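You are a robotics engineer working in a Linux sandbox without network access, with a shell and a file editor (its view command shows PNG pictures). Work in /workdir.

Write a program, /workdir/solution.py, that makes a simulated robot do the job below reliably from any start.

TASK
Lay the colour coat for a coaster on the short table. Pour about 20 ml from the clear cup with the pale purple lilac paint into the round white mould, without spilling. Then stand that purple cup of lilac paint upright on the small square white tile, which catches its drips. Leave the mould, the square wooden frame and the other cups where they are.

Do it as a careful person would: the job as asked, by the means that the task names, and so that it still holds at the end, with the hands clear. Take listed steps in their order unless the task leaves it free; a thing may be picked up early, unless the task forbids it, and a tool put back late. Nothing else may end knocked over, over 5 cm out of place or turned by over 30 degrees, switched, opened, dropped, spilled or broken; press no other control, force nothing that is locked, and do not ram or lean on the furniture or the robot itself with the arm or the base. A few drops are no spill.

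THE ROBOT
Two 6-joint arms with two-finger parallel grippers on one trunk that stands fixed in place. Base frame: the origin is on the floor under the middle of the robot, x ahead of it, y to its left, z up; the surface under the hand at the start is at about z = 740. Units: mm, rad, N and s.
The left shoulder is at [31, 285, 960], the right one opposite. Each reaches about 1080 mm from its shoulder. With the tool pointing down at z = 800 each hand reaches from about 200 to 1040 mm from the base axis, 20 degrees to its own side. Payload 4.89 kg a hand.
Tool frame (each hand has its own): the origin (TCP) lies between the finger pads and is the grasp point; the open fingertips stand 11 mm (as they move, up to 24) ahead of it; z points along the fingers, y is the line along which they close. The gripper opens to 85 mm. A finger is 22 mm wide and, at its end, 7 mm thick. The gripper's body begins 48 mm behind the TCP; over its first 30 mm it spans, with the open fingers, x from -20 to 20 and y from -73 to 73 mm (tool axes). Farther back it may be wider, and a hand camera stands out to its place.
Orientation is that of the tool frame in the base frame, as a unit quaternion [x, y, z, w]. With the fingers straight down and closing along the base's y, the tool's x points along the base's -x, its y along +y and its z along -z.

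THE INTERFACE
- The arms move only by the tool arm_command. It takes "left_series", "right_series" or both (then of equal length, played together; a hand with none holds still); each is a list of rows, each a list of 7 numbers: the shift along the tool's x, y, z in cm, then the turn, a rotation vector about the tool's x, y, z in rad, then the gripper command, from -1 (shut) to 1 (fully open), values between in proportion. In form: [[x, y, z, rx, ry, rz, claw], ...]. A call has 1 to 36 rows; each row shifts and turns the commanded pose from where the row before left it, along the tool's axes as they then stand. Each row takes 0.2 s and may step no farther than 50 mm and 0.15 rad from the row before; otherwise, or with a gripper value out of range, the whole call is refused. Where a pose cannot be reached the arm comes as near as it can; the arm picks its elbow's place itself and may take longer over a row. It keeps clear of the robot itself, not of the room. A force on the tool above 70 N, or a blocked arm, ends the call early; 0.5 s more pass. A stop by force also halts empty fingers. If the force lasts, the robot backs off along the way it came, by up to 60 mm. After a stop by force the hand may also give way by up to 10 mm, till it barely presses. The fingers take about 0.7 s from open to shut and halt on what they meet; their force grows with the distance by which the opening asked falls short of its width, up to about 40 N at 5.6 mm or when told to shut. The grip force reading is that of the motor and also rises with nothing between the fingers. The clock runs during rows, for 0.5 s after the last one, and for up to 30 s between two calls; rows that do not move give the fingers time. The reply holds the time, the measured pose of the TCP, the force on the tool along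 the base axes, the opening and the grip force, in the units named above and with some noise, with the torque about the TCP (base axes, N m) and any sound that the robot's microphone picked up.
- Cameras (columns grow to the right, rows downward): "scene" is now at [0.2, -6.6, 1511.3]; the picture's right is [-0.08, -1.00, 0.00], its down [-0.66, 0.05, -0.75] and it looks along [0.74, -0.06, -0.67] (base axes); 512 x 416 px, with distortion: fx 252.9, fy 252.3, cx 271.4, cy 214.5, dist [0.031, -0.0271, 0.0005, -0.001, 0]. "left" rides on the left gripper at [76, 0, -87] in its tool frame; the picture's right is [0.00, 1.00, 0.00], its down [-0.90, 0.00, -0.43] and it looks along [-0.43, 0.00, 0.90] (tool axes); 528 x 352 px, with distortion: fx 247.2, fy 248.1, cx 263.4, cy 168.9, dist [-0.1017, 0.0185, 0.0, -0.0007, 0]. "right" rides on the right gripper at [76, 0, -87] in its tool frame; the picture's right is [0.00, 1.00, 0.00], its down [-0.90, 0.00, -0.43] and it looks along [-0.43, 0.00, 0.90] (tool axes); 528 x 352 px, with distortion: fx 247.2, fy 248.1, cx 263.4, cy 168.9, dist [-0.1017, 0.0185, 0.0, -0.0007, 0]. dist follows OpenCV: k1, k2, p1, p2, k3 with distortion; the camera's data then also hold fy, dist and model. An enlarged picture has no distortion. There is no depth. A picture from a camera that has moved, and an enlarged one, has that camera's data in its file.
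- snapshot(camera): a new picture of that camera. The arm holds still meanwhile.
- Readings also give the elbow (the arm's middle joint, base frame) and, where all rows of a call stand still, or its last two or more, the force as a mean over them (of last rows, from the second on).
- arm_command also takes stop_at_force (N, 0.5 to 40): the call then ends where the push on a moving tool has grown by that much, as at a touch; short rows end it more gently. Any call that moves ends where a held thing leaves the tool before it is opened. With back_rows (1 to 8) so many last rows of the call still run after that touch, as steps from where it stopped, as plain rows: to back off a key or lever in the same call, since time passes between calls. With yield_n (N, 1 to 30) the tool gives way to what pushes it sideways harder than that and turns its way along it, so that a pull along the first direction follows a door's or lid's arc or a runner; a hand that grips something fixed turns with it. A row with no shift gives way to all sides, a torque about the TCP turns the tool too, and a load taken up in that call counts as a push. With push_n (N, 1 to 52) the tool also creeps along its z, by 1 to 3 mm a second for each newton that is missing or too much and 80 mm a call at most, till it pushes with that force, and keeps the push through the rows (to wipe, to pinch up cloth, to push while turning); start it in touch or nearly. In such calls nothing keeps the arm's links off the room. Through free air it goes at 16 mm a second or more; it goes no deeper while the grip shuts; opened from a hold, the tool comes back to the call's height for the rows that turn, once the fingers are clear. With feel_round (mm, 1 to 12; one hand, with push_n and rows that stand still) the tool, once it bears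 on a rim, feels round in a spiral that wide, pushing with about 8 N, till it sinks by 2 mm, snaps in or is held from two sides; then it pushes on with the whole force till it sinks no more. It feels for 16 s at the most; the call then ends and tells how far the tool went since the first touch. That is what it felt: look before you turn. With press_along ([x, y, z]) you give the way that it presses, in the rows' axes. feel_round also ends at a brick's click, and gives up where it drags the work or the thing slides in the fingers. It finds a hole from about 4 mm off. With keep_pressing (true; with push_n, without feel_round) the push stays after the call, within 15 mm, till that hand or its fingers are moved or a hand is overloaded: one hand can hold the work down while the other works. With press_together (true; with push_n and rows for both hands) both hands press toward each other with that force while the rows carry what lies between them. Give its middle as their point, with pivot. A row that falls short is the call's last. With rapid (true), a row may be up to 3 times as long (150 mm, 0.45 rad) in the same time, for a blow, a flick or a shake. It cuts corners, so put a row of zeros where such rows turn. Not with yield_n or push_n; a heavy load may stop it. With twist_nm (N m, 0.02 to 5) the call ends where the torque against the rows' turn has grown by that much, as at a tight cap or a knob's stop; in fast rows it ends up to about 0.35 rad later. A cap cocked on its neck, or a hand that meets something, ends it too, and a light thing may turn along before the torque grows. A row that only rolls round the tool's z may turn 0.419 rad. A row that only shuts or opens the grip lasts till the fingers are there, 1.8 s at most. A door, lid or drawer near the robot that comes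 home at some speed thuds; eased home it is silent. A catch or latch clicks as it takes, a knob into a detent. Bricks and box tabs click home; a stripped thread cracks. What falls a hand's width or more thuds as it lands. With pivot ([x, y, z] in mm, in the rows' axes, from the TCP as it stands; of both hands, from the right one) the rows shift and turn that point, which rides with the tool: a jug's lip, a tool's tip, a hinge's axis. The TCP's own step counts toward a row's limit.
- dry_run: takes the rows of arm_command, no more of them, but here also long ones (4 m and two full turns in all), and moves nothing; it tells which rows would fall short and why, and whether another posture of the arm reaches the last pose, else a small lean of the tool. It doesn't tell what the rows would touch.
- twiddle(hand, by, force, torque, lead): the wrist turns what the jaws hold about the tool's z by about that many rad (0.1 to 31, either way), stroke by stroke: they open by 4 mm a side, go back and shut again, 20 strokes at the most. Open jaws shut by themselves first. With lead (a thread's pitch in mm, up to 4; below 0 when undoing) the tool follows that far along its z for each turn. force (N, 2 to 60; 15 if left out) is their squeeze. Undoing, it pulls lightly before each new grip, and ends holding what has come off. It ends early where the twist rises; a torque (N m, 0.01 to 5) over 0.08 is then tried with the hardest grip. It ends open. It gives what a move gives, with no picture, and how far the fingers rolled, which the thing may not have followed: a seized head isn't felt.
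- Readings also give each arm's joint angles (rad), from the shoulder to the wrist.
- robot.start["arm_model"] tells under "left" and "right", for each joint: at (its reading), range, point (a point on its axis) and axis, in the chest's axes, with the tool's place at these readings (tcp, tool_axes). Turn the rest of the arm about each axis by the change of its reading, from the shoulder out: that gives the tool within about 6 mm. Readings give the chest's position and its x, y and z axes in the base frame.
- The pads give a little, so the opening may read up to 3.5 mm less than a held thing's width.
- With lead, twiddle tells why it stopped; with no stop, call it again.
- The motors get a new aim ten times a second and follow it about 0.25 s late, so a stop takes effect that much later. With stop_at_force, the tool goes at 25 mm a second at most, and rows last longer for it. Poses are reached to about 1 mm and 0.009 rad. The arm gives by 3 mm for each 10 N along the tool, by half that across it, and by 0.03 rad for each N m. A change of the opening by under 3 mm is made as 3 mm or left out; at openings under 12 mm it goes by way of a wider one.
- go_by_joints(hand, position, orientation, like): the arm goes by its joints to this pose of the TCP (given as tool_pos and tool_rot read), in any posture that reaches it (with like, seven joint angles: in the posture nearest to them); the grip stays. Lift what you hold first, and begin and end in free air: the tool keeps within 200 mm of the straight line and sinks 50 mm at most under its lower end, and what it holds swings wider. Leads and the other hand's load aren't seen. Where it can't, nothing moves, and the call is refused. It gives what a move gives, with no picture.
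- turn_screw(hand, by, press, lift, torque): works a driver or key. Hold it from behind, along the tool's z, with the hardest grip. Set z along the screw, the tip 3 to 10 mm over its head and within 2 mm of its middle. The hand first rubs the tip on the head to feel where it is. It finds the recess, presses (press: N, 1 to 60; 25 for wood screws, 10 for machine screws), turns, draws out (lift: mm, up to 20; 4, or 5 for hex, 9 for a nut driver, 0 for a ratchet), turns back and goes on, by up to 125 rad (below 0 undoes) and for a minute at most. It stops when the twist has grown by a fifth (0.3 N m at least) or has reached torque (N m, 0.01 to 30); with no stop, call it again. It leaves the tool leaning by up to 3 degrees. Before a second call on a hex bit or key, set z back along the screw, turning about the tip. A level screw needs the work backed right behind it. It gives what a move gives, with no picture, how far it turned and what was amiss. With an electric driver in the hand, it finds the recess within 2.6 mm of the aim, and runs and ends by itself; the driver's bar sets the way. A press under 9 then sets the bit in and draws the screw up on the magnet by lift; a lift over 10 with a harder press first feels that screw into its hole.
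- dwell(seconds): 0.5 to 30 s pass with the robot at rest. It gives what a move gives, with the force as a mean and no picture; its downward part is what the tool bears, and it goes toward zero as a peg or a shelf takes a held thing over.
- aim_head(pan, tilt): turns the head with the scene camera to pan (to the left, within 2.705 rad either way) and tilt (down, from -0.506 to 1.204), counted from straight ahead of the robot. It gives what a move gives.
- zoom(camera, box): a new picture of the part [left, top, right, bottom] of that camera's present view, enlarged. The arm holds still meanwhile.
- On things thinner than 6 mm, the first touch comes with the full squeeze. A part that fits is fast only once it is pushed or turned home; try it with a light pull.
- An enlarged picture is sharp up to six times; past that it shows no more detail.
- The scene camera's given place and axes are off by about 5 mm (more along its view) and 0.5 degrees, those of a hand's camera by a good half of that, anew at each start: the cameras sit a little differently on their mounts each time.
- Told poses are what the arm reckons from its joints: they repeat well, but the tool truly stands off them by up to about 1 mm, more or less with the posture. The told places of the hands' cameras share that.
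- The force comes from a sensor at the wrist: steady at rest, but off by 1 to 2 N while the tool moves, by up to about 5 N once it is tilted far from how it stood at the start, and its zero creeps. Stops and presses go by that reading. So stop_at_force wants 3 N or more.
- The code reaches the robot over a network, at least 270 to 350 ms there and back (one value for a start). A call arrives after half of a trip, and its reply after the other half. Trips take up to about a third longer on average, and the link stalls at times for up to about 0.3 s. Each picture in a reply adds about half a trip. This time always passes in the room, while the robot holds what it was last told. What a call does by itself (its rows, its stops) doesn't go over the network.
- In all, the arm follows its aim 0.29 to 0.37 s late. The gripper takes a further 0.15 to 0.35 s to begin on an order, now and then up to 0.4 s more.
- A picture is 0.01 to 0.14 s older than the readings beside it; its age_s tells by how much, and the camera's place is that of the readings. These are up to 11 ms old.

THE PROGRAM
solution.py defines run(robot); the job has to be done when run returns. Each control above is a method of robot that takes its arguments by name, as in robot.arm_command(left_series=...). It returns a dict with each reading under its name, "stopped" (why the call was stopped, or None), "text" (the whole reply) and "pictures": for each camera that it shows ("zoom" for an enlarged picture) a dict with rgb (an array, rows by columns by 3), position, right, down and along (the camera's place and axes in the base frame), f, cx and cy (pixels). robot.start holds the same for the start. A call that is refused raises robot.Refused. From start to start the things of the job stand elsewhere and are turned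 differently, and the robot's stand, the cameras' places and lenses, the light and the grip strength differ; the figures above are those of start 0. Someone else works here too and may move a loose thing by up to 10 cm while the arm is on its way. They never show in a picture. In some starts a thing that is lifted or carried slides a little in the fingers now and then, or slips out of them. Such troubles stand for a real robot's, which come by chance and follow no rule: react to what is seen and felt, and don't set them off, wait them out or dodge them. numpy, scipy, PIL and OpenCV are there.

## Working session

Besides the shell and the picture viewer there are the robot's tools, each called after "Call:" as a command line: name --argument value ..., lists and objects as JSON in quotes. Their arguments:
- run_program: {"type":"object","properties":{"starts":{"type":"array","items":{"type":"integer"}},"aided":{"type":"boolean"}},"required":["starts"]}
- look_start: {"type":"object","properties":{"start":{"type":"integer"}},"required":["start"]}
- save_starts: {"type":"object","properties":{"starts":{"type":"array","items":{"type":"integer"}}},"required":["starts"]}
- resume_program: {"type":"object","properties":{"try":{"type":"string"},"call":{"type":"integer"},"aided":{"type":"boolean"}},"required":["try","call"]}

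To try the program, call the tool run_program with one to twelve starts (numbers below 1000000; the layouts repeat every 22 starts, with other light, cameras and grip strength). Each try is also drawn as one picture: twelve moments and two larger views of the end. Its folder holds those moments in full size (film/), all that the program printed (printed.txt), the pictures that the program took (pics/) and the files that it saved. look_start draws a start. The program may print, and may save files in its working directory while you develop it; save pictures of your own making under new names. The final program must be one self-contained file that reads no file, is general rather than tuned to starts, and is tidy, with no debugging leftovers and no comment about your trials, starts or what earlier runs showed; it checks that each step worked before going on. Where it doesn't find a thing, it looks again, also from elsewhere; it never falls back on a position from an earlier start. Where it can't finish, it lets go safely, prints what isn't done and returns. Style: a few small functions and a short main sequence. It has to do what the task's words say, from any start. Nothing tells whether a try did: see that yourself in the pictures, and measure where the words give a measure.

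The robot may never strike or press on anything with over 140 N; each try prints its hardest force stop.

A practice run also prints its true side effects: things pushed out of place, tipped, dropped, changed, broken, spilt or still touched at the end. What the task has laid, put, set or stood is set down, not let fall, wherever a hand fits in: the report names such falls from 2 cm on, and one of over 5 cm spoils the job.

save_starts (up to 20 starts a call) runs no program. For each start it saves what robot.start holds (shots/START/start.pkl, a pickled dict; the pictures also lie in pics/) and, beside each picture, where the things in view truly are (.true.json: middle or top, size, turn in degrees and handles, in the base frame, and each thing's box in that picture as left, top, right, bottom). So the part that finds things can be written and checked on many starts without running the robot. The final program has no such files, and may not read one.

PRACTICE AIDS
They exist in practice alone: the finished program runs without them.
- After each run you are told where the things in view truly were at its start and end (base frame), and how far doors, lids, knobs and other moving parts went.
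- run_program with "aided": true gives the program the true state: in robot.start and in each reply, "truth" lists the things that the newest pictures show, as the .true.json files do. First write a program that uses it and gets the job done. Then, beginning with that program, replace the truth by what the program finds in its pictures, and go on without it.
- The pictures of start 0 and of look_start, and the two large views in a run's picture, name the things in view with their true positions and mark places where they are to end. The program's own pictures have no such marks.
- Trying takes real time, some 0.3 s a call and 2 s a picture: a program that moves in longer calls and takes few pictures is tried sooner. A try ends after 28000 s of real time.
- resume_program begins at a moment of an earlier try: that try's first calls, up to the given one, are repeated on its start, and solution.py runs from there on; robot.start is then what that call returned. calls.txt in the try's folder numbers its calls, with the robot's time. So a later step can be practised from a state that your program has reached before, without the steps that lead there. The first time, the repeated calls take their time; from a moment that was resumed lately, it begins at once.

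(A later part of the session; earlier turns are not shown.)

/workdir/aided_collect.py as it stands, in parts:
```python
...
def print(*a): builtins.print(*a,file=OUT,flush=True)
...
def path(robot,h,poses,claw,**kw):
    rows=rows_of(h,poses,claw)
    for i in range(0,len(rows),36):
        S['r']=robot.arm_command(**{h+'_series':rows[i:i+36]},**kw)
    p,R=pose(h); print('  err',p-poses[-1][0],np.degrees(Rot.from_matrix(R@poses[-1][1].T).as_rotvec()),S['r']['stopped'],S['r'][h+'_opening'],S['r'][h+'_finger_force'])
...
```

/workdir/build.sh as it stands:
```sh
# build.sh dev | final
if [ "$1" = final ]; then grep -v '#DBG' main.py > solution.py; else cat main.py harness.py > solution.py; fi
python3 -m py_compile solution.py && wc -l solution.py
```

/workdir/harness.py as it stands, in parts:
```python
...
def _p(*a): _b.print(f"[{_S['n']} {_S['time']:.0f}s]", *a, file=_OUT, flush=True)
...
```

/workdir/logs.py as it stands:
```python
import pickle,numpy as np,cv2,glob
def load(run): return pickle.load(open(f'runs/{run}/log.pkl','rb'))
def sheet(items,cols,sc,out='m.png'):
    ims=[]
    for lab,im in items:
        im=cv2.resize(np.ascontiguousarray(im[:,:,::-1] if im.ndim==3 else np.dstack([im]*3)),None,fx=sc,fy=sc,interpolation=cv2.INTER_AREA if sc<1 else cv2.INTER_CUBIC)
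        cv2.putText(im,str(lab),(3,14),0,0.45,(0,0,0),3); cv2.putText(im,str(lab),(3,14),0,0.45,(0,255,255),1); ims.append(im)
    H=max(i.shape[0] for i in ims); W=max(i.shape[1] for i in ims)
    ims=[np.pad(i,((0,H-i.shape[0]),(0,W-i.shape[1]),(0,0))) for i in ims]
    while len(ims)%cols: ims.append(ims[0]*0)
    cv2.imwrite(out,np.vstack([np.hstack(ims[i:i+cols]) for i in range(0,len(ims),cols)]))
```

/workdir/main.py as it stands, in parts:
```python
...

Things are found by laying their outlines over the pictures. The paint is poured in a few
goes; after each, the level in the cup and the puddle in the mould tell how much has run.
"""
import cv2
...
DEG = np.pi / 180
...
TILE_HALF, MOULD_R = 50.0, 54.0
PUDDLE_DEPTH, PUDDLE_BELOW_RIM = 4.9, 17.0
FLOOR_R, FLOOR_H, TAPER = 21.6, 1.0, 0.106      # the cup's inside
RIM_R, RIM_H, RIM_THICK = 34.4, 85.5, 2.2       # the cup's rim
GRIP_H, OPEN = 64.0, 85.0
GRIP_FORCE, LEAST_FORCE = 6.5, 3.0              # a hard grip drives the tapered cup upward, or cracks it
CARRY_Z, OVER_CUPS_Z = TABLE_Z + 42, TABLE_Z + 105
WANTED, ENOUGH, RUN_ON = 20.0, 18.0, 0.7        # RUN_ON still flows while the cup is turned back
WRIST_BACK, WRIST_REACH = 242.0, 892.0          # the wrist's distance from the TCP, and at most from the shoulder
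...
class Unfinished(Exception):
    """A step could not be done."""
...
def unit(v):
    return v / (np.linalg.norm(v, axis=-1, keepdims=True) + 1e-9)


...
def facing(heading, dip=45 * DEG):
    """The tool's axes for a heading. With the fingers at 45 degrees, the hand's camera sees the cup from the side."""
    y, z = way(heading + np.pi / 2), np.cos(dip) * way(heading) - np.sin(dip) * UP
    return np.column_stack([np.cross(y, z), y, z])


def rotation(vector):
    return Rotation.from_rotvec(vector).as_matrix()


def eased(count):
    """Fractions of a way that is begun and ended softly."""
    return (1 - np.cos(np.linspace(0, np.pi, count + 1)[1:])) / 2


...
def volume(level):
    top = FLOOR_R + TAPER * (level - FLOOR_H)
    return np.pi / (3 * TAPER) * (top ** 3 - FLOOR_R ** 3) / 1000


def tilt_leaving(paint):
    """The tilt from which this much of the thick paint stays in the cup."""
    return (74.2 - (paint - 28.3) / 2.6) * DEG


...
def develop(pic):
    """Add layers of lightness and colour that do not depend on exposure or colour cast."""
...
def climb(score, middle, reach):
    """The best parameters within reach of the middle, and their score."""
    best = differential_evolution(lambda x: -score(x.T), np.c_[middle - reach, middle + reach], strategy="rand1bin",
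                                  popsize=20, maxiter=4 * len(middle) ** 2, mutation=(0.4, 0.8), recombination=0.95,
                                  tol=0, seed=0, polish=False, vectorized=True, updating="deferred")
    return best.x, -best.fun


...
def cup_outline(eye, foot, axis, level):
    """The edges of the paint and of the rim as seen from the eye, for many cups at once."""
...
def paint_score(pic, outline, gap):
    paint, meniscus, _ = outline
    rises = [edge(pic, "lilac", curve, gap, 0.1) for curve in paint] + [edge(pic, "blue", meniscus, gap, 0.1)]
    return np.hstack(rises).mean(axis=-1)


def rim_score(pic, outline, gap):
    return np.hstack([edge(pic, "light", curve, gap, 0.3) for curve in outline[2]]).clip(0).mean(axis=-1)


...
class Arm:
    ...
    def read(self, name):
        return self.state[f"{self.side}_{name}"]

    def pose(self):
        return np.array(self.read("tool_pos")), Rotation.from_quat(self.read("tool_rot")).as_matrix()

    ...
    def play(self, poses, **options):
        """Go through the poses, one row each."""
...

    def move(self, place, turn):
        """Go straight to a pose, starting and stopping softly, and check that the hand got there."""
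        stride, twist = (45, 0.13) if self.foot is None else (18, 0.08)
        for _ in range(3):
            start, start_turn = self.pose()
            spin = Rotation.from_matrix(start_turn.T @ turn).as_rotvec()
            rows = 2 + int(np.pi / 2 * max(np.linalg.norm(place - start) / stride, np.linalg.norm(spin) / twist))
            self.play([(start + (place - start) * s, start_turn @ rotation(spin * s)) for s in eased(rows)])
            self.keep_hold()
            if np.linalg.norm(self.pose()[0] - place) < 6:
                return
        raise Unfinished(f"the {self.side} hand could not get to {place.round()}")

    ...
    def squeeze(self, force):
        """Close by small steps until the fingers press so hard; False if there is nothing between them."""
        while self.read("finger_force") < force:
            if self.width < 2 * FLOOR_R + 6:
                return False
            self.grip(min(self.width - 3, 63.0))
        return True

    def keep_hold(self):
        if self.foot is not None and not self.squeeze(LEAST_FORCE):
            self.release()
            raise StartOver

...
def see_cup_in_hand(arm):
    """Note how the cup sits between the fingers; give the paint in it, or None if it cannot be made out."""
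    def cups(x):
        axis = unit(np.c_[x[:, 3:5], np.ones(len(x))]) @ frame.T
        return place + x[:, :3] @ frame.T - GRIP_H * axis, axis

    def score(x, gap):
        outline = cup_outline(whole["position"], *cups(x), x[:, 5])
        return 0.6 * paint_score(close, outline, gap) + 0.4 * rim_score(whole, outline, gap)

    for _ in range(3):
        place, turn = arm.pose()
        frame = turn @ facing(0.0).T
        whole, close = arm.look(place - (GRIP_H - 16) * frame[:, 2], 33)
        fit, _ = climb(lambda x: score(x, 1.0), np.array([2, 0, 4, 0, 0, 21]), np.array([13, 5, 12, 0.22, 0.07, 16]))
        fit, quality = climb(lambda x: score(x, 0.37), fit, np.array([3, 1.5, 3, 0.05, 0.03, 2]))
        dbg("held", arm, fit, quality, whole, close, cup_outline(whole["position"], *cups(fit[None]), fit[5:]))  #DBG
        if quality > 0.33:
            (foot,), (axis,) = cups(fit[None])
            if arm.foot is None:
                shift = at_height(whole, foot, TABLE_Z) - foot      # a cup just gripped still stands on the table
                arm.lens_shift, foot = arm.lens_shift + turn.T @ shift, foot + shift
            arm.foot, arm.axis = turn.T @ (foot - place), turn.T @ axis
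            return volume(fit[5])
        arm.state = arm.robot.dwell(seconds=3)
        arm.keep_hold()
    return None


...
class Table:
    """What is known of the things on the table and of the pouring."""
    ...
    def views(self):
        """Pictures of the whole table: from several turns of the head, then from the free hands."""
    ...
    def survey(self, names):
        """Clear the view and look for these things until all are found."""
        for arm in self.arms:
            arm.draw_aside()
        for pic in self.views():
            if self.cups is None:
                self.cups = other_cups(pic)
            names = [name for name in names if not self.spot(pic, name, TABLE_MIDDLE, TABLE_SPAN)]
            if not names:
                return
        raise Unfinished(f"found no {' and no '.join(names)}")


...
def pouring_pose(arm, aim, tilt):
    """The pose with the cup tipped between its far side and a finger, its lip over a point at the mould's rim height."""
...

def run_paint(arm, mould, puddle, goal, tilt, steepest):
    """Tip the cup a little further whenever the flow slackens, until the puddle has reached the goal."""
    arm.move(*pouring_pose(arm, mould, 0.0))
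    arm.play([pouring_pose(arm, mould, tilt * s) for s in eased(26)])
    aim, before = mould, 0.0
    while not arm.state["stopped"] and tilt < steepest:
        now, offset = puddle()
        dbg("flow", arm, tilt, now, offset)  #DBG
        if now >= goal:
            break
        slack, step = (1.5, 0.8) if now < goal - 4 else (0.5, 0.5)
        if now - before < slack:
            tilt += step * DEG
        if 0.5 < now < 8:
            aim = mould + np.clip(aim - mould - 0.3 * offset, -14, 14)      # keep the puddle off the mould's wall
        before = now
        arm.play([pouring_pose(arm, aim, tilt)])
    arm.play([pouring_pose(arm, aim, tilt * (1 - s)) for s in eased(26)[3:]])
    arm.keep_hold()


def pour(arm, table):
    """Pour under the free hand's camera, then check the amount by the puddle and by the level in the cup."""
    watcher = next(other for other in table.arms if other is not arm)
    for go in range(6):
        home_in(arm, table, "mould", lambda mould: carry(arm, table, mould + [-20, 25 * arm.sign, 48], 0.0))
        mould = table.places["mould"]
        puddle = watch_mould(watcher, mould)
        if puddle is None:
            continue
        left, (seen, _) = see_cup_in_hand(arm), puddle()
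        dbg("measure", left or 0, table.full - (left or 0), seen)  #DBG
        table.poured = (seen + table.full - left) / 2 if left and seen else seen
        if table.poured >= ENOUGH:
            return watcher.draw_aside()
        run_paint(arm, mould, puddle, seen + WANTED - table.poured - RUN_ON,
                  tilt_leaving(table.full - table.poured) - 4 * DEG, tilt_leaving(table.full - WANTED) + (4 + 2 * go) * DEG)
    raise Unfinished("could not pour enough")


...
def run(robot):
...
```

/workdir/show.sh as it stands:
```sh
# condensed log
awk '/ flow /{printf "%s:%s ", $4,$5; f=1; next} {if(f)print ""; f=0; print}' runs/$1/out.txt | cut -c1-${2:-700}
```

View /workdir/m.png

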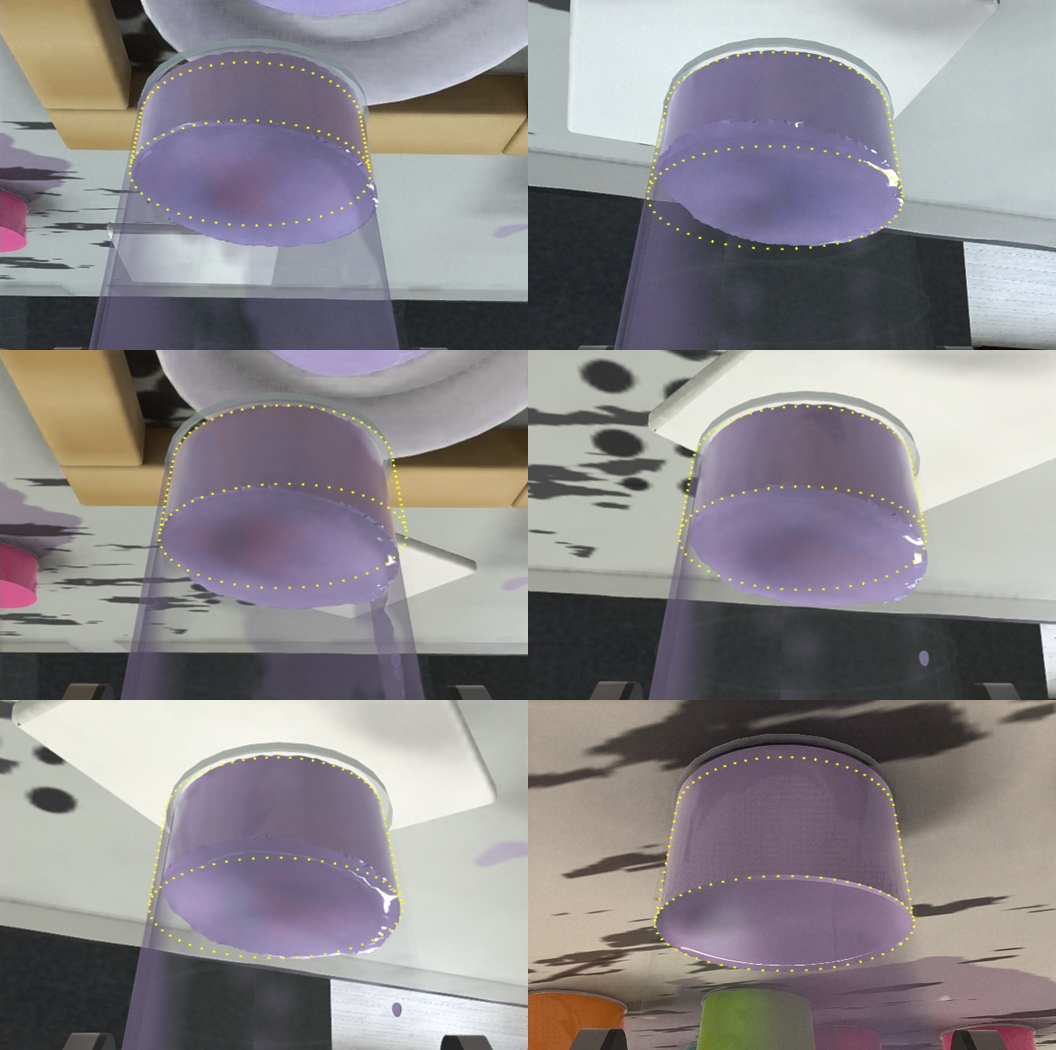

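```bash
cd /workdir && cp main.py v7.py && python3 - <<'EOF'
s=open('main.py').read()
def rep(a,b):
    global s
    assert s.count(a)==1,(s.count(a),a)
    s=s.replace(a,b)
rep('''Things are found by laying their outlines over the pictures. The paint is poured in a few
goes; after each, the level in the cup and the puddle in the mould tell how much has run.
''','''Things are found by laying their outlines over the pictures. One hand pours while the other
hand's camera watches the puddle grow; the level in the cup serves as a check on the amount.
''')
rep('PUDDLE_DEPTH, PUDDLE_BELOW_RIM = 4.9, 17.0','PUDDLE_DEPTH, PUDDLE_BELOW_RIM = 4.45, 17.0')
rep('''FLOOR_R, FLOOR_H, TAPER = 21.6, 1.0, 0.106      # the cup's inside
''','''FLOOR_R, FLOOR_H, TAPER, WALL = 21.6, 1.0, 0.106, 1.0       # the cup's body
''')
rep('''GRIP_H, OPEN = 64.0, 85.0
GRIP_FORCE, LEAST_FORCE = 6.5, 3.0 ''','''GRIP_H, OPEN, SNUG = 64.0, 85.0, 57.0           # SNUG holds the cup, which is not quite round, however it turns
GRIP_FORCE, LEAST_FORCE = 6.5, 4.0 ''')
rep('20.0, 18.0, 0.7 ','20.0, 17.5, 0.5 ')
rep('''    top = FLOOR_R + TAPER * (level - FLOOR_H)
    return np.pi / (3 * TAPER) * (top ** 3 - FLOOR_R ** 3) / 1000
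''','''    bottom = FLOOR_R - WALL
    top = bottom + TAPER * (level - FLOOR_H)
    return np.pi / (3 * TAPER) * (top ** 3 - bottom ** 3) / 1000
''')
rep('(paint - 28.3) / 2.6)','(paint - 26) / 2.4)')
rep('''            self.play([(start + (place - start) * s, start_turn @ rotation(spin * s)) for s in eased(rows)])
            self.keep_hold()
''','''            self.follow([(start + (place - start) * s, start_turn @ rotation(spin * s)) for s in eased(rows)])
''')
rep('''    def move(self, place, turn):''','''    def follow(self, poses):
        """Go through the poses in free air, then renew a slack grip; False if the cup's sliding cut that short."""
        self.play(poses)
        stop = self.state["stopped"]
        if stop and "held thing" not in stop:
            raise Unfinished(f"the {self.side} hand met something ({stop})")
        self.keep_hold()
        return not stop

    def move(self, place, turn):''')
rep('''        while self.read("finger_force") < force:''','''        while self.width > SNUG or self.read("finger_force") < force:''')
rep("min(self.width - 3, 63.0)","min(self.width - 3, SNUG + 6)")
rep('''        for pic in self.views():
            if self.cups is None:
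''','''        for number, pic in enumerate(self.views()):
            if number == 0:
''')
a=s.index('def run_paint'); b=s.index('def pour(arm')
s=s[:a]+'''def tip_to(arm, aim, tilt):
    """Turn the cup about its lip to this tilt; False if that was cut short."""
    now = np.arccos(min((arm.pose()[1] @ arm.axis)[2], 1.0))
    rows = 1 + int(abs(tilt - now) / (3 * DEG))
    return arm.follow([pouring_pose(arm, aim, now + (tilt - now) * s) for s in eased(rows)])


def run_paint(arm, mould, puddle, goal, tilt, steepest):
    """Tip the cup a little further whenever the flow slackens, until the puddle has reached the goal."""
    arm.move(*pouring_pose(arm, mould, 0.0))
    aim, before = mould, 0.0
    while tilt < steepest and tip_to(arm, aim, tilt):
        now, offset = puddle()
        dbg("flow", arm, tilt, now, offset)  #DBG
        if now >= goal:
            break
        slack, step = (1.4, 0.8) if now < goal - 4 else (0.5, 0.5)
        if now - before < slack:
            tilt += step * DEG
        if 0.5 < now < 8:
            aim = mould + np.clip(aim - mould - 0.3 * offset, -14, 14)      # keep the puddle off the mould's wall
        before = now
    if not any(tip_to(arm, aim, 0.0) for _ in range(3)):
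        raise Unfinished("could not turn the cup upright")


'''+s[b:]
rep('''        table.poured = (seen + table.full - left) / 2 if left and seen else seen
''','''        table.poured = np.clip(seen, table.full - left - 5, table.full - left + 5) if left else seen
''')
open('main.py','w').write(s)
EOF
cat > ev4.py <<'EOF'
import pickle,glob,os,sys,numpy as np
from multiprocessing import Pool
src=''.join(l for l in open('main.py') if '#DBG' not in l); exec(src)
from logs import load
def cases():
    out=[]
    for r in sorted(glob.glob('runs/01[01]_*')):
        r=os.path.basename(r); n=int(r.split('start')[1])
        if n>=40: continue
        d=load(r); st=pickle.load(open(f'shots/{n}/start.pkl','rb'))
        for l in open(f'runs/{r}/out.txt'):
            if ' held [' in l:
                k=int(l[1:].split()[0]); e={x['n']:x for x in d['log']}
                side=e[k-1]['cam']; p0=st['pictures'][side]; whole,close=e[k-1]['pic'],e[k]['pic']
                R0=Rotation.from_quat(st[side+'_tool_rot']).as_matrix(); C=lambda p:np.column_stack([p['right'],p['down'],p['along']])
                turn=C(whole)@C(p0).T@R0; place=whole['position']-turn@R0.T@(np.array(p0['position'])-st[side+'_tool_pos'])
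                out.append((r,k,place,turn,whole,close))
    return out
def one(c):
    r,k,place,turn,whole,close=c; whole,close=develop(whole),develop(close); frame=turn@facing(0.).T
    def cups(x):
        axis = unit(np.c_[x[:, 3:5], np.ones(len(x))]) @ frame.T
        return place + x[:, :3] @ frame.T - GRIP_H * axis, axis
    def score(x, gap):
        outline = cup_outline(whole["position"], *cups(x), x[:, 5])
        return 0.6 * paint_score(close, outline, gap) + 0.4 * rim_score(whole, outline, gap)
    res=[]
    for mid,reach in (([2,0,4,0,0,21],[13,5,12,.22,.07,16]),([4,0,2,0,0,21],[14,6,15,.3,.11,16])):
        fit,_=climb(lambda x:score(x,1.0),np.array(mid),np.array(reach))
        fit,q=climb(lambda x:score(x,.37),fit,np.array([3,1.5,3,.05,.03,2])); fit[3:5]=np.degrees(fit[3:5]); res.append((fit,q))
    return r,k,res
np.set_printoptions(precision=1,suppress=True)
with Pool() as p: R=p.map(one,cases())
for r,k,((a,qa),(b,qb)) in R:
    if abs(qa-qb)>0.02 or np.abs(a-b).max()>2: print(r,k,a,round(qa,2),b,round(qb,2))
print(len(R),np.mean([[x[2][0][1],x[2][1][1]] for x in R],0)*100)
EOF
OMP_NUM_THREADS=1 python3 ev4.py
```

```text
011_start24 90 [17.7  1.3  3.5  7.1  1.5 13.4] 0.46 [19.5  0.8  3.  10.1  0.9 13.6] 0.51
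011_start24 98 [ 7.6  0.4 -9.4  5.5  0.8 14.3] 0.43 [ 10.9   0.  -10.5   9.9   0.8  15.1] 0.53
75 [52.7 52.9]
```

```bash
cd /workdir && python3 - <<'EOF'
s=open('main.py').read()
a='np.array([2, 0, 4, 0, 0, 21]), np.array([13, 5, 12, 0.22, 0.07, 16])'
assert a in s
s=s.replace(a,'np.array([4, 0, 2, 0, 0, 21]), np.array([14, 6, 15, 0.3, 0.11, 16])')
open('main.py','w').write(s)
EOF
cat > t_moved.py <<'EOF'
_survey = Table.survey
def _s(self, names):
    first = not self.places
    _p('survey', names); _survey(self, names)
    if first:
        self.places['cup'] = self.places['cup'] + [-70, 50, 0]
        self.places['mould'] = self.places['mould'] + [-75, 20, 0]
        self.places['tile'] = self.places['tile'] + [-30, 85 if self.places['tile'][1] < 50 else -85, 0]
Table.survey = _s
_down = set_down
def set_down(arm, table, place):
    if not _S.get('off'): _S['off'] = 1; place = place + [-10, 33, 0]
    _down(arm, table, place)
EOF
cat > t_blind.py <<'EOF'
_spot = Table.spot
def _sp(self, pic, name, near, span):
    if pic['position'][2] > 1400: return False
    return _spot(self, pic, name, near, span)
Table.spot = _sp
_rp = run_paint
def run_paint(arm, mould, puddle, goal, tilt, steepest):
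    arm.move(*pouring_pose(arm, mould, 0.0)); tip_to(arm, mould, tilt)
    raise Unfinished('test')
EOF
sh build.sh dev; cat t_moved.py >> solution.py
```

```text
705 solution.py
```

Call:
run_program --starts '[39,24,20]' --aided true

```text
start 39: the program ran to its end; ended at 513 s after 265 calls; force stops 0; side effects: cup lilac is still touched; picture: runs/022_start39/film.png
truly, at the start (base frame, mm): paint cup middle [721.0, -273.0, 783.0], turned 134.0 degrees; coaster mold middle [770.0, 15.0, 752.0], turned -90.0 degrees; ceramic tile middle [985.0, 48.0, 743.0], turned 0.0 degrees; paint cup middle [842.0, -313.0, 783.0], turned -25.0 degrees; paint cup middle [863.0, -239.0, 783.0], turned -141.0 degrees; paint cup middle [838.0, -381.0, 783.0], turned 9.0 degrees; painting on push pins middle [818.0, 284.0, 764.0], turned -90.0 degrees; unpinned stretcher frame middle [770.0, 15.0, 749.0], turned -90.0 degrees; paint cup middle [933.0, -226.0, 783.0], turned -38.0 degrees; paint cup middle [913.0, -402.0, 783.0], turned 83.0 degrees; paint cup middle [956.0, -296.0, 783.0], turned -105.0 degrees; paint cup middle [958.0, -155.0, 783.0], turned -163.0 degrees; painting on push pins middle [799.0, -586.0, 764.0], turned -90.0 degrees; paint cup middle [1002.0, -222.0, 783.0], turned 14.0 degrees
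truly, at the end (base frame, mm): paint cup middle [944.0, 60.0, 801.0], turned 128.0 degrees; coaster mold middle [770.0, 15.0, 752.0], turned -90.0 degrees; ceramic tile middle [985.0, 48.0, 743.0], turned 0.0 degrees; unpinned stretcher frame middle [770.0, 15.0, 749.0], turned -90.0 degrees; paint cup middle [958.0, -155.0, 783.0], turned -163.0 degrees; painting on push pins middle [818.0, 284.0, 764.0], turned -90.0 degrees; paint cup middle [933.0, -226.0, 783.0], turned -38.0 degrees; paint cup middle [1002.0, -222.0, 783.0], turned 14.0 degrees; paint cup middle [863.0, -239.0, 783.0], turned -141.0 degrees; paint cup middle [956.0, -296.0, 783.0], turned -105.0 degrees; painting on push pins middle [799.0, -586.0, 764.0], turned -90.0 degrees; paint cup middle [842.0, -313.0, 783.0], turned -25.0 degrees; paint cup middle [838.0, -381.0, 783.0], turned 9.0 degrees
The cup has to be picked up again.
The cup has to be picked up again.
Not done: the cup does not come to stand. The mould holds about 20 ml and the cup is not on the tile.
The left hand is not clear: the cup does not come to stand
1.6/0.0 19.4/19.7

start 24: the program ran to its end; ended at 325 s after 183 calls; force stops 0; side effects: none; picture: runs/022_start24/film.png
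truly, at the start (base frame, mm): paint cup middle [795.0, -84.0, 783.0], turned -35.0 degrees; coaster mold middle [820.0, 115.0, 752.0], turned -90.0 degrees; ceramic tile middle [1024.0, 128.0, 743.0], turned 161.0 degrees; painting on push pins middle [868.0, 383.0, 764.0], turned -90.0 degrees; paint cup middle [892.0, -213.0, 783.0], turned -25.0 degrees; paint cup middle [888.0, -281.0, 783.0], turned 9.0 degrees; paint cup middle [914.0, -139.0, 783.0], turned -141.0 degrees; unpinned stretcher frame middle [820.0, 115.0, 749.0], turned -90.0 degrees; paint cup middle [963.0, -302.0, 783.0], turned 83.0 degrees; painting on push pins middle [849.0, -486.0, 764.0], turned -90.0 degrees
truly, at the end (base frame, mm): paint cup middle [1016.0, 128.0, 790.0], turned -32.0 degrees; coaster mold middle [820.0, 115.0, 752.0], turned -90.0 degrees; ceramic tile middle [1024.0, 128.0, 743.0], turned 161.0 degrees; painting on push pins middle [849.0, -486.0, 764.0], turned -90.0 degrees; painting on push pins middle [868.0, 383.0, 764.0], turned -90.0 degrees
The cup has to be picked up again.
Poured about 20.5 ml; the cup stands on the tile.
-0.1/0.0 19.6/20.5

start 20: the program ran to its end; ended at 290 s after 162 calls; force stops 0; side effects: none; picture: runs/022_start20/film.png
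truly, at the start (base frame, mm): paint cup middle [738.0, -173.0, 783.0], turned 138.0 degrees; coaster mold middle [770.0, 15.0, 752.0], turned -90.0 degrees; ceramic tile middle [1038.0, -26.0, 743.0], turned -106.0 degrees; painting on push pins middle [818.0, 284.0, 764.0], turned -90.0 degrees; paint cup middle [842.0, -313.0, 783.0], turned -25.0 degrees; paint cup middle [863.0, -239.0, 783.0], turned -141.0 degrees; paint cup middle [838.0, -381.0, 783.0], turned 9.0 degrees; paint cup middle [933.0, -226.0, 783.0], turned -38.0 degrees; paint cup middle [913.0, -402.0, 783.0], turned 83.0 degrees; paint cup middle [956.0, -296.0, 783.0], turned -105.0 degrees; paint cup middle [958.0, -155.0, 783.0], turned -163.0 degrees; unpinned stretcher frame middle [770.0, 15.0, 749.0], turned -90.0 degrees; paint cup middle [1002.0, -222.0, 783.0], turned 14.0 degrees; painting on push pins middle [799.0, -586.0, 764.0], turned -90.0 degrees; paint cup middle [1000.0, -398.0, 783.0], turned 135.0 degrees
truly, at the end (base frame, mm): paint cup middle [1031.0, -29.0, 790.0], turned 123.0 degrees; coaster mold middle [770.0, 15.0, 752.0], turned -90.0 degrees; ceramic tile middle [1038.0, -26.0, 743.0], turned -106.0 degrees; painting on push pins middle [799.0, -586.0, 764.0], turned -90.0 degrees; paint cup middle [838.0, -381.0, 783.0], turned 9.0 degrees; painting on push pins middle [818.0, 284.0, 764.0], turned -90.0 degrees; paint cup middle [842.0, -313.0, 783.0], turned -25.0 degrees
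The cup has to be picked up again.
Poured about 19.1 ml; the cup stands on the tile.
-0.9/0.0 17.2/19.1
```

```bash
cd /workdir; sh show.sh 022_start39 260 | sed 's/stopped in row/row/; s/; the commanded.*//' | grep -v "find mould"; python3 -c "
from logs import *
d=load('022_start39')
last=None
for g in d['grip']:
    if last is None or abs(g[3]-last[3])>.5 or abs(g[4]-last[4])>1.5: print(f'{g[0]}:{g[3]}/{g[4]}',end=' '); last=g
"
```

```text
[0 0s] survey ['cup', 'mould', 'tile']
[5 7s] find cup [ 720.8 -255.5  748.9   25.9] q 0.69 2nd 0.27 true [721.0, -273.0, 783.0]
[5 7s] find tile [1001.5   63.0  736.6    0.0] q 0.89 2nd 0.58 true [985.0, 48.0, 743.0]
[8 19s] find cup [ 715.7 -270.5  743.7   26.3] q 0.69 2nd 0.01 true [721.0, -273.0, 783.0]
[11 24s] find cup [ 720.8 -273.1  741.2   26.4] q 0.77 2nd -0.00 true [721.0, -273.0, 783.0]
[14 28s] find cup [ 722.8 -274.2  738.9   27.3] q 0.79 2nd 0.00 true [721.0, -273.0, 783.0]
[17 31s] find cup [ 721.7 -273.7  740.6   26.9] q 0.75 2nd 0.00 true [721.0, -273.0, 783.0]
[22 39s] held [ 3.3 -0.5 -1.1] [ 0.6 -0.6] h 26.63 V 38.9 q 0.50 57.0 61.6 12.2 ([721.0, -273.0, 783.0], 0)
[26 51s] survey ['mould']
[41 81s] held [ 7.2  0.8 -0.1] [4.2 0.9] h 25.70 V 37.3 q 0.53 57.0 60.5 7.5 ([753.0, 53.0, 856.0], 3)
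[42 81s] measure left 37.3 level 1.6 puddle 0.0
64.8:0.0(0,0) 65.6:0.0(0,0) 66.4:0.0(0,0) 67.2:0.0(0,0) 68.0:0.8(5,2) 68.8:3.2(6,-2) 68.8:3.9(6,-2) 69.6:5.0(6,-1) 70.4:6.1(5,-1) 71.2:7.8(3,-1) 71.2:9.0(3,-1) 72.0:10.2(2,-1) 72.8:11.7(1,-1) 72.8:12.8(1,-1) 73.6:14.0(0,-1) 74.4:15.0(0,-1) 75.2:17.2(0,-1) 75.2
[91 146s] held [14.8  0.1  1.4] [8.2 1.6] h 14.63 V 19.5 q 0.54 54.0 57.2 9.2 ([753.0, 39.0, 856.0], 4)
[92 146s] measure left 19.5 level 19.4 puddle 19.7
[97 161s] held [15.2 -0.2  1.6] [8.2 1.3] h 13.94 V 18.4 q 0.47 54.0 57.2 8.5 ([915.0, -19.0, 831.0], 1)
[99 161s] find tile [941.4 -57.0 738.6   0.0] q 0.44 2nd 0.40 true [985.0, 48.0, 743.0]
[99 161s] survey ['tile']
[106 181s] find tile [1001.4   63.0  736.8    0.0] q 0.91 2nd 0.60 true [985.0, 48.0, 743.0]
[110 195s] held [17.2  0.3  2.7] [10.5 -0.1] h 14.92 V 19.9 q 0.46 54.0 56.9 7.4 ([946.0, 63.0, 833.0], 2)
[112 195s] find tile [987.2  47.9 744.8  -0.0] q 0.85 2nd 0.28 true [985.0, 48.0, 743.0]
[115 206s] STOPPED row 8 (left hand): the force on the tool changed by as much as was asked
[115 206s] down left [974.2  81.1 748.1] [973.3  81.3 747.0] True [-1.3, -3.8, 0.9]
[119 210s] find cup [972.0  80.7 747.8  14.7] q 0.67 2nd 0.01 true [970.0, 80.0, 790.0]
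[119 210s] find tile [990.4  47.2 743.8  -0.0] q 0.68 2nd 0.41 true [985.0, 48.0, 743.0]
[119 210s] survey ['cup', 'mould', 'tile']
[125 223s] find cup [978.6  95.0 746.0  12.6] q 0.69 2nd 0.36 true [970.0, 80.0, 790.0]
[125 223s] find tile [1001.5   62.8  736.9    0.0] q 0.85 2nd 0.59 true [985.0, 48.0, 743.0]
[128 235s] find cup [972.9  80.6 746.0  15.1] q 0.70 2nd 0.09 true [970.0, 80.0, 790.0]
[131 240s] find cup [972.3  80.6 746.8  15.3] q 0.73 2nd 0.00 true [970.0, 80.0, 790.0]
[134 243s] find cup [973.7  81.2 746.9  15.5] q 0.69 2nd 0.00 true [972.0, 81.0, 789.0]
[139 251s] held [-6.0  0.4  5.7] [ 0.6 -0.4] h 15.60 V 21.0 q 0.42 57.0 62.3 9.8 ([973.0, 80.0, 790.0], 0)
[141 258s] STOPPED row 5 (left hand): the held thing left the tool
[146 268s] survey ['cup', 'mould', 'tile']
[151 276s] find cup [954.5  73.6 745.1  15.0] q 0.68 2nd 0.35 true [947.0, 60.0, 790.0]
[151 276s] find tile [997.4  63.3 739.2   0.0] q 0.72 2nd 0.60 true [985.0, 48.0, 743.0]
[154 287s] find cup [958.8  59.9 741.3  14.9] q 0.78 2nd 0.02 true [947.0, 60.0, 790.0]
[157 292s] find cup [960.1  59.5 740.2  15.6] q 0.82 2nd 0.00 true [947.0, 60.0, 790.0]
[160 295s] find cup [961.0  59.3 741.4  14.6] q 0.76 2nd 0.00 true [949.0, 59.0, 789.0]
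[165 303s] held [ 4.7  1.2 -2.2] [-0.2  0.2] h 15.60 V 21.0 q 0.53 57.0 62.6 9.7 ([949.0, 59.0, 790.0], 1)
[169 310s] held [ 10.9   0.1 -11.4] [10.4 -1.4] h 3.67 V 3.6 q 0.35 57.0 62.3 13.1 ([930.0, 63.0, 818.0], 2)
[171 310s] find tile [988.1  54.7 749.4   1.5] q 0.37 2nd 0.30 true [985.0, 48.0, 743.0]
[171 310s] survey ['tile']
[177 328s] find tile [1002.0   62.9  736.8    0.0] q 0.90 2nd 0.60 true [985.0, 48.0, 743.0]
[181 341s] held [ 6.5 -0.4 -8.2] [ 7.5 -2.0] h 3.68 V 3.6 q 0.32 57.0 62.3 12.5 ([931.0, 63.0, 823.0], 9)
[184 348s] held [ 5.8 -0.2 -8.7] [ 6.9 -1.8] h 4.05 V 4.1 q 0.32 57.0 62.3 13.3 ([931.0, 63.0, 823.0], 9)
[187 354s] held [ 5.7 -0.2 -8.7] [ 6.9 -1.7] h 4.08 V 4.2 q 0.31 57.0 62.3 13.3 ([931.0, 63.0, 823.0], 9)
[190 361s] find tile [1000.8   47.8  740.1   -0.0] q 0.66 2nd 0.25 true [985.0, 48.0, 743.0]
[193 368s] STOPPED row 4 (left hand): the force on the tool changed by as much as was asked
[193 368s] down left [989.9  48.3 758.3] [989.8  49.0 747.0] True [-1.5, -2.9, 1.1]
[196 370s] held [ 6.6 -0.4 -8.3] [ 7.7 -1.7] h 3.22 V 3.0 q 0.30 57.0 62.3 13.0 ([972.0, 50.0, 806.0], 9)
[199 376s] held [ 6.7 -0.3 -8.3] [ 7.7 -1.8] h 3.41 V 3.3 q 0.30 57.0 62.3 12.7 ([972.0, 50.0, 806.0], 9)
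[202 383s] held [ 6.5 -0.4 -8.4] [ 7.7 -1.7] h 3.40 V 3.2 q 0.30 57.0 62.3 13.1 ([972.0, 50.0, 806.0], 9)
[205 393s] STOPPED row 4 (left hand): the force on the tool changed by as much as was asked
[205 393s] down left [989.8  49.5 758.1] [989.8  49.0 747.0] True [-1.5, -3.1, 1.8]
[208 394s] held [ 2.0  1.9 -4.9] [5.2 0.7] h 4.09 V 4.2 q 0.29 57.0 62.3 12.7 ([971.0, 48.0, 806.0], 9)
[211 400s] held [ 8.7  0.0 -5.5] [12.1 -0.9] h 3.28 V 3.1 q 0.31 57.0 62.3 12.8 ([971.0, 48.0, 806.0], 9)
[214 407s] held [ 7.4 -0.2 -5.5] [10.9 -1.2] h 3.71 V 3.7 q 0.30 57.0 62.3 12.9 ([971.0, 48.0, 806.0], 9)
[217 417s] STOPPED row 4 (left hand): the force on the tool changed by as much as was asked
[217 417s] down left [989.7  49.3 758.1] [989.8  49.0 747.0] True [-1.7, -2.9, 1.0]
[220 418s] held [ 4.5  0.6 -6.4] [ 7.8 -0.2] h 3.65 V 3.6 q 0.31 57.0 62.3 13.2 ([972.0, 49.0, 806.0], 9)
[223 425s] held [ 4.8  0.7 -6.5] [ 8.1 -0.3] h 3.31 V 3.1 q 0.32 57.0 62.3 13.0 ([971.0, 49.0, 806.0], 9)
[226 431s] held [ 4.6  0.8 -6.6] [ 8.0 -0.1] h 3.27 V 3.1 q 0.31 57.0 62.3 12.0 ([971.0, 49.0, 806.0], 9)
[231 444s] STOPPED row 2 (left hand): the force on the tool changed by as much as was asked
[231 444s] down left [964.1  59.2 757.1] [963.3  59.2 740.0] True [-2.0, -3.2, 0.9]
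[234 445s] held [ 3.6  0.4 -7.0] [ 7.4 -0.5] h 3.01 V 2.7 q 0.28 57.0 62.3 12.8 ([943.0, 60.0, 799.0], 8)
[237 452s] held [ 4.4  0.6 -6.4] [ 6.0 -0.8] h 3.41 V 3.3 q 0.29 57.0 62.3 12.8 ([943.0, 60.0, 799.0], 8)
[240 458s] held [ 4.8  0.6 -6.2] [ 6.2 -0.8] h 3.10 V 2.8 q 0.28 57.0 62.3 12.9 ([943.0, 60.0, 799.0], 8)
[243 468s] STOPPED row 2 (left hand): the force on the tool changed by as much as was asked
[243 468s] down left [963.9  58.1 755.8] [963.3  59.2 740.0] True [-2.1, -2.7, 0.0]
[246 469s] held [ 4.8  0.6 -6.2] [ 6.5 -1.1] h 3.50 V 3.4 q 0.30 57.0 62.3 12.6 ([944.0, 61.0, 801.0], 8)
[249 476s] held [ 4.2  1.0 -6.5] [ 6.2 -1.0] h 3.40 V 3.2 q 0.31 57.0 62.3 13.1 ([944.0, 61.0, 801.0], 8)
[252 482s] held [ 4.2  0.8 -6.6] [ 6.2 -1.0] h 3.50 V 3.4 q 0.31 57.0 62.3 12.6 ([944.0, 61.0, 801.0], 8)
[255 492s] STOPPED row 2 (left hand): the force on the tool changed by as much as was asked
[255 492s] down left [963.4  59.2 755.0] [963.3  59.2 740.0] True [-2.5, -2.8, 1.9]
[258 493s] held [ 4.3  1.1 -6.3] [ 6.4 -1.1] h 4.92 V 5.3 q 0.32 57.0 62.3 12.4 ([944.0, 60.0, 801.0], 7)
[261 500s] held [ 3.8  1.3 -6.5] [ 6.0 -1.0] h 4.79 V 5.1 q 0.32 57.0 62.3 12.0 ([944.0, 60.0, 801.0], 7)
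[264 506s] held [ 3.9  1.2 -6.5] [ 6.2 -1.1] h 4.88 V 5.3 q 0.32 57.0 62.3 13.2 ([944.0, 60.0, 801.0], 7)
1:85.3/0.0 18:63.7/1.1 19:62.6/5.9 20:61.6/12.2 24:60.8/11.2 28:60.5/8.1 44:58.7/5.0 54:58.3/3.3 55:57.2/9.0 107:56.9/7.3 116:85.3/0.1 135:64.4/2.3 136:63.7/7.6 137:62.3/9.8 140:60.8/8.9 141:57.6/0.1 142:53.6/0.2 143:50.8/0.7 144:47.9/0.1 145:85.3/0.1 161:64.8/2.8 162:63.7/6.1 163:62.6/9.7 166:62.3/12.7 
```

```bash
cd /workdir && cat runs/01[01]_*/out.txt runs/022_start2*/out.txt | python3 -c "
import sys,re,numpy as np
from collections import defaultdict
D=defaultdict(list)
for l in sys.stdin:
    m=re.search(r'^\[(\d+).*find (\w+) \[(.*?)\] q (\S+) 2nd (\S+) true (.*)',l)
    if m and m[6].strip()!='None':
        p=np.array(m[3].split(),float); t=np.array(eval(m[6])); ok=np.linalg.norm(p[:2]-t[:2])<30
        D[m[2],ok].append(float(m[4]))
for k,v in D.items(): print(k,len(v),sorted(v)[:12] if k[1] else sorted(v)[-6:])
"; grep -h " held " runs/01[01]_*/out.txt runs/022_start2*/out.txt | grep -o "q 0\...." | sort | uniq -c | head -6
```

```text
('cup', np.True_) 119 [0.36, 0.58, 0.6, 0.61, 0.64, 0.65, 0.67, 0.67, 0.67, 0.68, 0.68, 0.68]
('mould', np.True_) 118 [0.56, 0.57, 0.6, 0.62, 0.62, 0.64, 0.65, 0.66, 0.66, 0.67, 0.67, 0.67]
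('tile', np.True_) 76 [0.41, 0.43, 0.62, 0.63, 0.64, 0.65, 0.66, 0.66, 0.66, 0.67, 0.67, 0.68]
('mould', np.False_) 2 [0.17, 0.18]
      3 q 0.17 
      3 q 0.39 
      1 q 0.40 
      1 q 0.41 
      3 q 0.43 
      3 q 0.45 
```

```bash
cd /workdir && grep -H "find cup.* q 0.36\|find tile.* q 0.4[13]\| held .* q 0.17\|find mould.* q 0.5[67]" runs/01[01]_*/out.txt runs/022_start2*/out.txt | cut -c1-200; sh show.sh 022_start24 170 | grep -v "find mould" | sed 's/stopped in row/row/; s/; the commanded.*//' | tail -32
```

```text
runs/010_start7/out.txt:[84 125s] find mould [770.7  63.2 767.1   4.0] q 0.57 2nd 0.00 true [770.0, 65.0, 752.0]
runs/010_start8/out.txt:[23 43s] find mould [769.3  62.7 763.7   2.7] q 0.56 2nd 0.14 true [770.0, 65.0, 752.0]
runs/022_start20/out.txt:[107 166s] find tile [1038.0   -4.0  748.3    1.3] q 0.43 2nd 0.23 true [1038.0, -26.0, 743.0]
runs/022_start24/out.txt:[8 18s] find cup [774.7 -72.6 749.8  26.4] q 0.36 2nd 0.00 true [795.0, -84.0, 783.0]
runs/022_start24/out.txt:[116 178s] find tile [1015.6  108.7  745.4    1.2] q 0.41 2nd 0.24 true [1024.0, 128.0, 743.0]
runs/022_start24/out.txt:[160 274s] held [ -6.5   2.0 -14.1] [-0.4 -1.6] h 3.30 V 3.1 q 0.17 57.0 60.8 7.8 ([971.0, 133.0, 801.0], 1)
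runs/022_start24/out.txt:[163 280s] held [ -6.1   1.8 -13.7] [ 0.3 -1.7] h 3.06 V 2.8 q 0.17 57.0 60.8 7.2 ([971.0, 133.0, 801.0], 1)
runs/022_start24/out.txt:[166 287s] held [  0.3  -1.7 -12.7] [ 9.3 -4.5] h 3.02 V 2.7 q 0.17 57.0 60.8 7.8 ([971.0, 133.0, 801.0], 1)
[47 90s] held [ 0.2  1.0 -0.9] [ 0.6 -0.1] h 25.20 V 36.4 q 0.59 57.0 61.2 9.6 ([795.0, 143.0, 855.0], 0)
[48 90s] measure left 36.4 level -0.1 puddle 0.0
65.9:0.0(0,0) 66.7:0.0(0,0) 67.5:0.0(0,0) 68.3:0.0(0,0) 69.1:0.3(0,1) 69.9:1.0(-1,-0) 70.7:2.0(0,-1) 71.5:3.8(2,1) 71.5:5.2(3,2) 72.3:6.5(3,2) 73.1:7.9(2,2) 73.9:9.3(2,2)
[108 163s] held [1.8 1.3 0.2] [1.6 0.1] h 12.88 V 16.8 q 0.59 57.0 60.8 8.1 ([800.0, 140.0, 856.0], 1)
[109 163s] measure left 16.8 level 19.6 puddle 20.5
[114 178s] held [5.5 0.9 0.6] [ 3.0 -0.1] h 11.41 V 14.6 q 0.54 57.0 60.4 7.4 ([952.0, 60.0, 832.0], 1)
[116 178s] find tile [1015.6  108.7  745.4    1.2] q 0.41 2nd 0.24 true [1024.0, 128.0, 743.0]
[116 178s] survey ['tile']
[122 196s] find tile [1030.3  134.3  736.8    1.3] q 0.91 2nd 0.65 true [1024.0, 128.0, 743.0]
[127 212s] held [12.8  0.8  0.8] [8.0 0.0] h 9.71 V 12.1 q 0.51 54.0 57.6 8.1 ([980.0, 129.0, 832.0], 4)
[129 212s] find tile [1022.0  128.3  745.4    1.2] q 0.70 2nd 0.34 true [1024.0, 128.0, 743.0]
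[132 223s] STOPPED row 8 (left hand): the force on the tool changed by as much as was asked
[132 223s] down left [1009.9  160.8  748.4] [1009.5  161.2  747.0] True [2.9, -0.4, 2.2]
[136 227s] find cup [1010.2  161.3  743.6   13.5] q 0.74 2nd 0.01 true [1007.0, 160.0, 790.0]
[136 227s] find tile [1021.4  128.6  745.6    1.3] q 0.78 2nd 0.34 true [1024.0, 128.0, 743.0]
[136 227s] survey ['cup', 'mould', 'tile']
[142 239s] find cup [1004.9  166.1  745.6   10.8] q 0.67 2nd 0.42 true [1007.0, 160.0, 790.0]
[142 239s] find tile [1025.1  134.0  740.0    1.3] q 0.70 2nd 0.66 true [1024.0, 128.0, 743.0]
[145 251s] find cup [1009.2  161.0  744.0   13.3] q 0.75 2nd 0.01 true [1007.0, 160.0, 790.0]
[148 255s] find cup [1011.1  161.3  741.7   14.4] q 0.78 2nd 0.00 true [1007.0, 160.0, 790.0]
[151 258s] find cup [1008.1  160.7  744.3   14.5] q 0.74 2nd 0.00 true [1007.0, 160.0, 790.0]
[156 266s] held [-5.3 -3.7  2.7] [-6.3 -4.3] h 14.18 V 18.8 q 0.43 57.0 62.9 10.7 ([1008.0, 161.0, 790.0], 0)
[160 274s] held [ -6.5   2.0 -14.1] [-0.4 -1.6] h 3.30 V 3.1 q 0.17 57.0 60.8 7.8 ([971.0, 133.0, 801.0], 1)
[163 280s] held [ -6.1   1.8 -13.7] [ 0.3 -1.7] h 3.06 V 2.8 q 0.17 57.0 60.8 7.2 ([971.0, 133.0, 801.0], 1)
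[166 287s] held [  0.3  -1.7 -12.7] [ 9.3 -4.5] h 3.02 V 2.7 q 0.17 57.0 60.8 7.8 ([971.0, 133.0, 801.0], 1)
[169 293s] find tile [1027.2  128.7  741.8    1.2] q 0.84 2nd 0.25 true [1024.0, 128.0, 743.0]
[173 304s] STOPPED row 5 (left hand): the force on the tool changed by as much as was asked
[173 304s] down left [1020.6  129.5  751.4] [1020.6  128.7  747.0] True [1.8, 0.2, 0.5]
[176 305s] held [ 4.8  1.8 -9.8] [-3.5 -3.6] h 14.23 V 18.9 q 0.51 57.0 60.4 6.5 ([1015.0, 133.0, 811.0], 1)
[178 312s] down left [1021.1  129.1  743.0] [1020.6  128.7  747.0] False [2.2, -0.3, 1.0]
[182 317s] find cup [1018.7  129.6  744.7   13.4] q 0.76 2nd 0.01 true [1016.0, 128.0, 790.0]
[182 317s] find tile [1028.0  128.8  741.8    1.2] q 0.92 2nd 0.20 true [1024.0, 128.0, 743.0]
```

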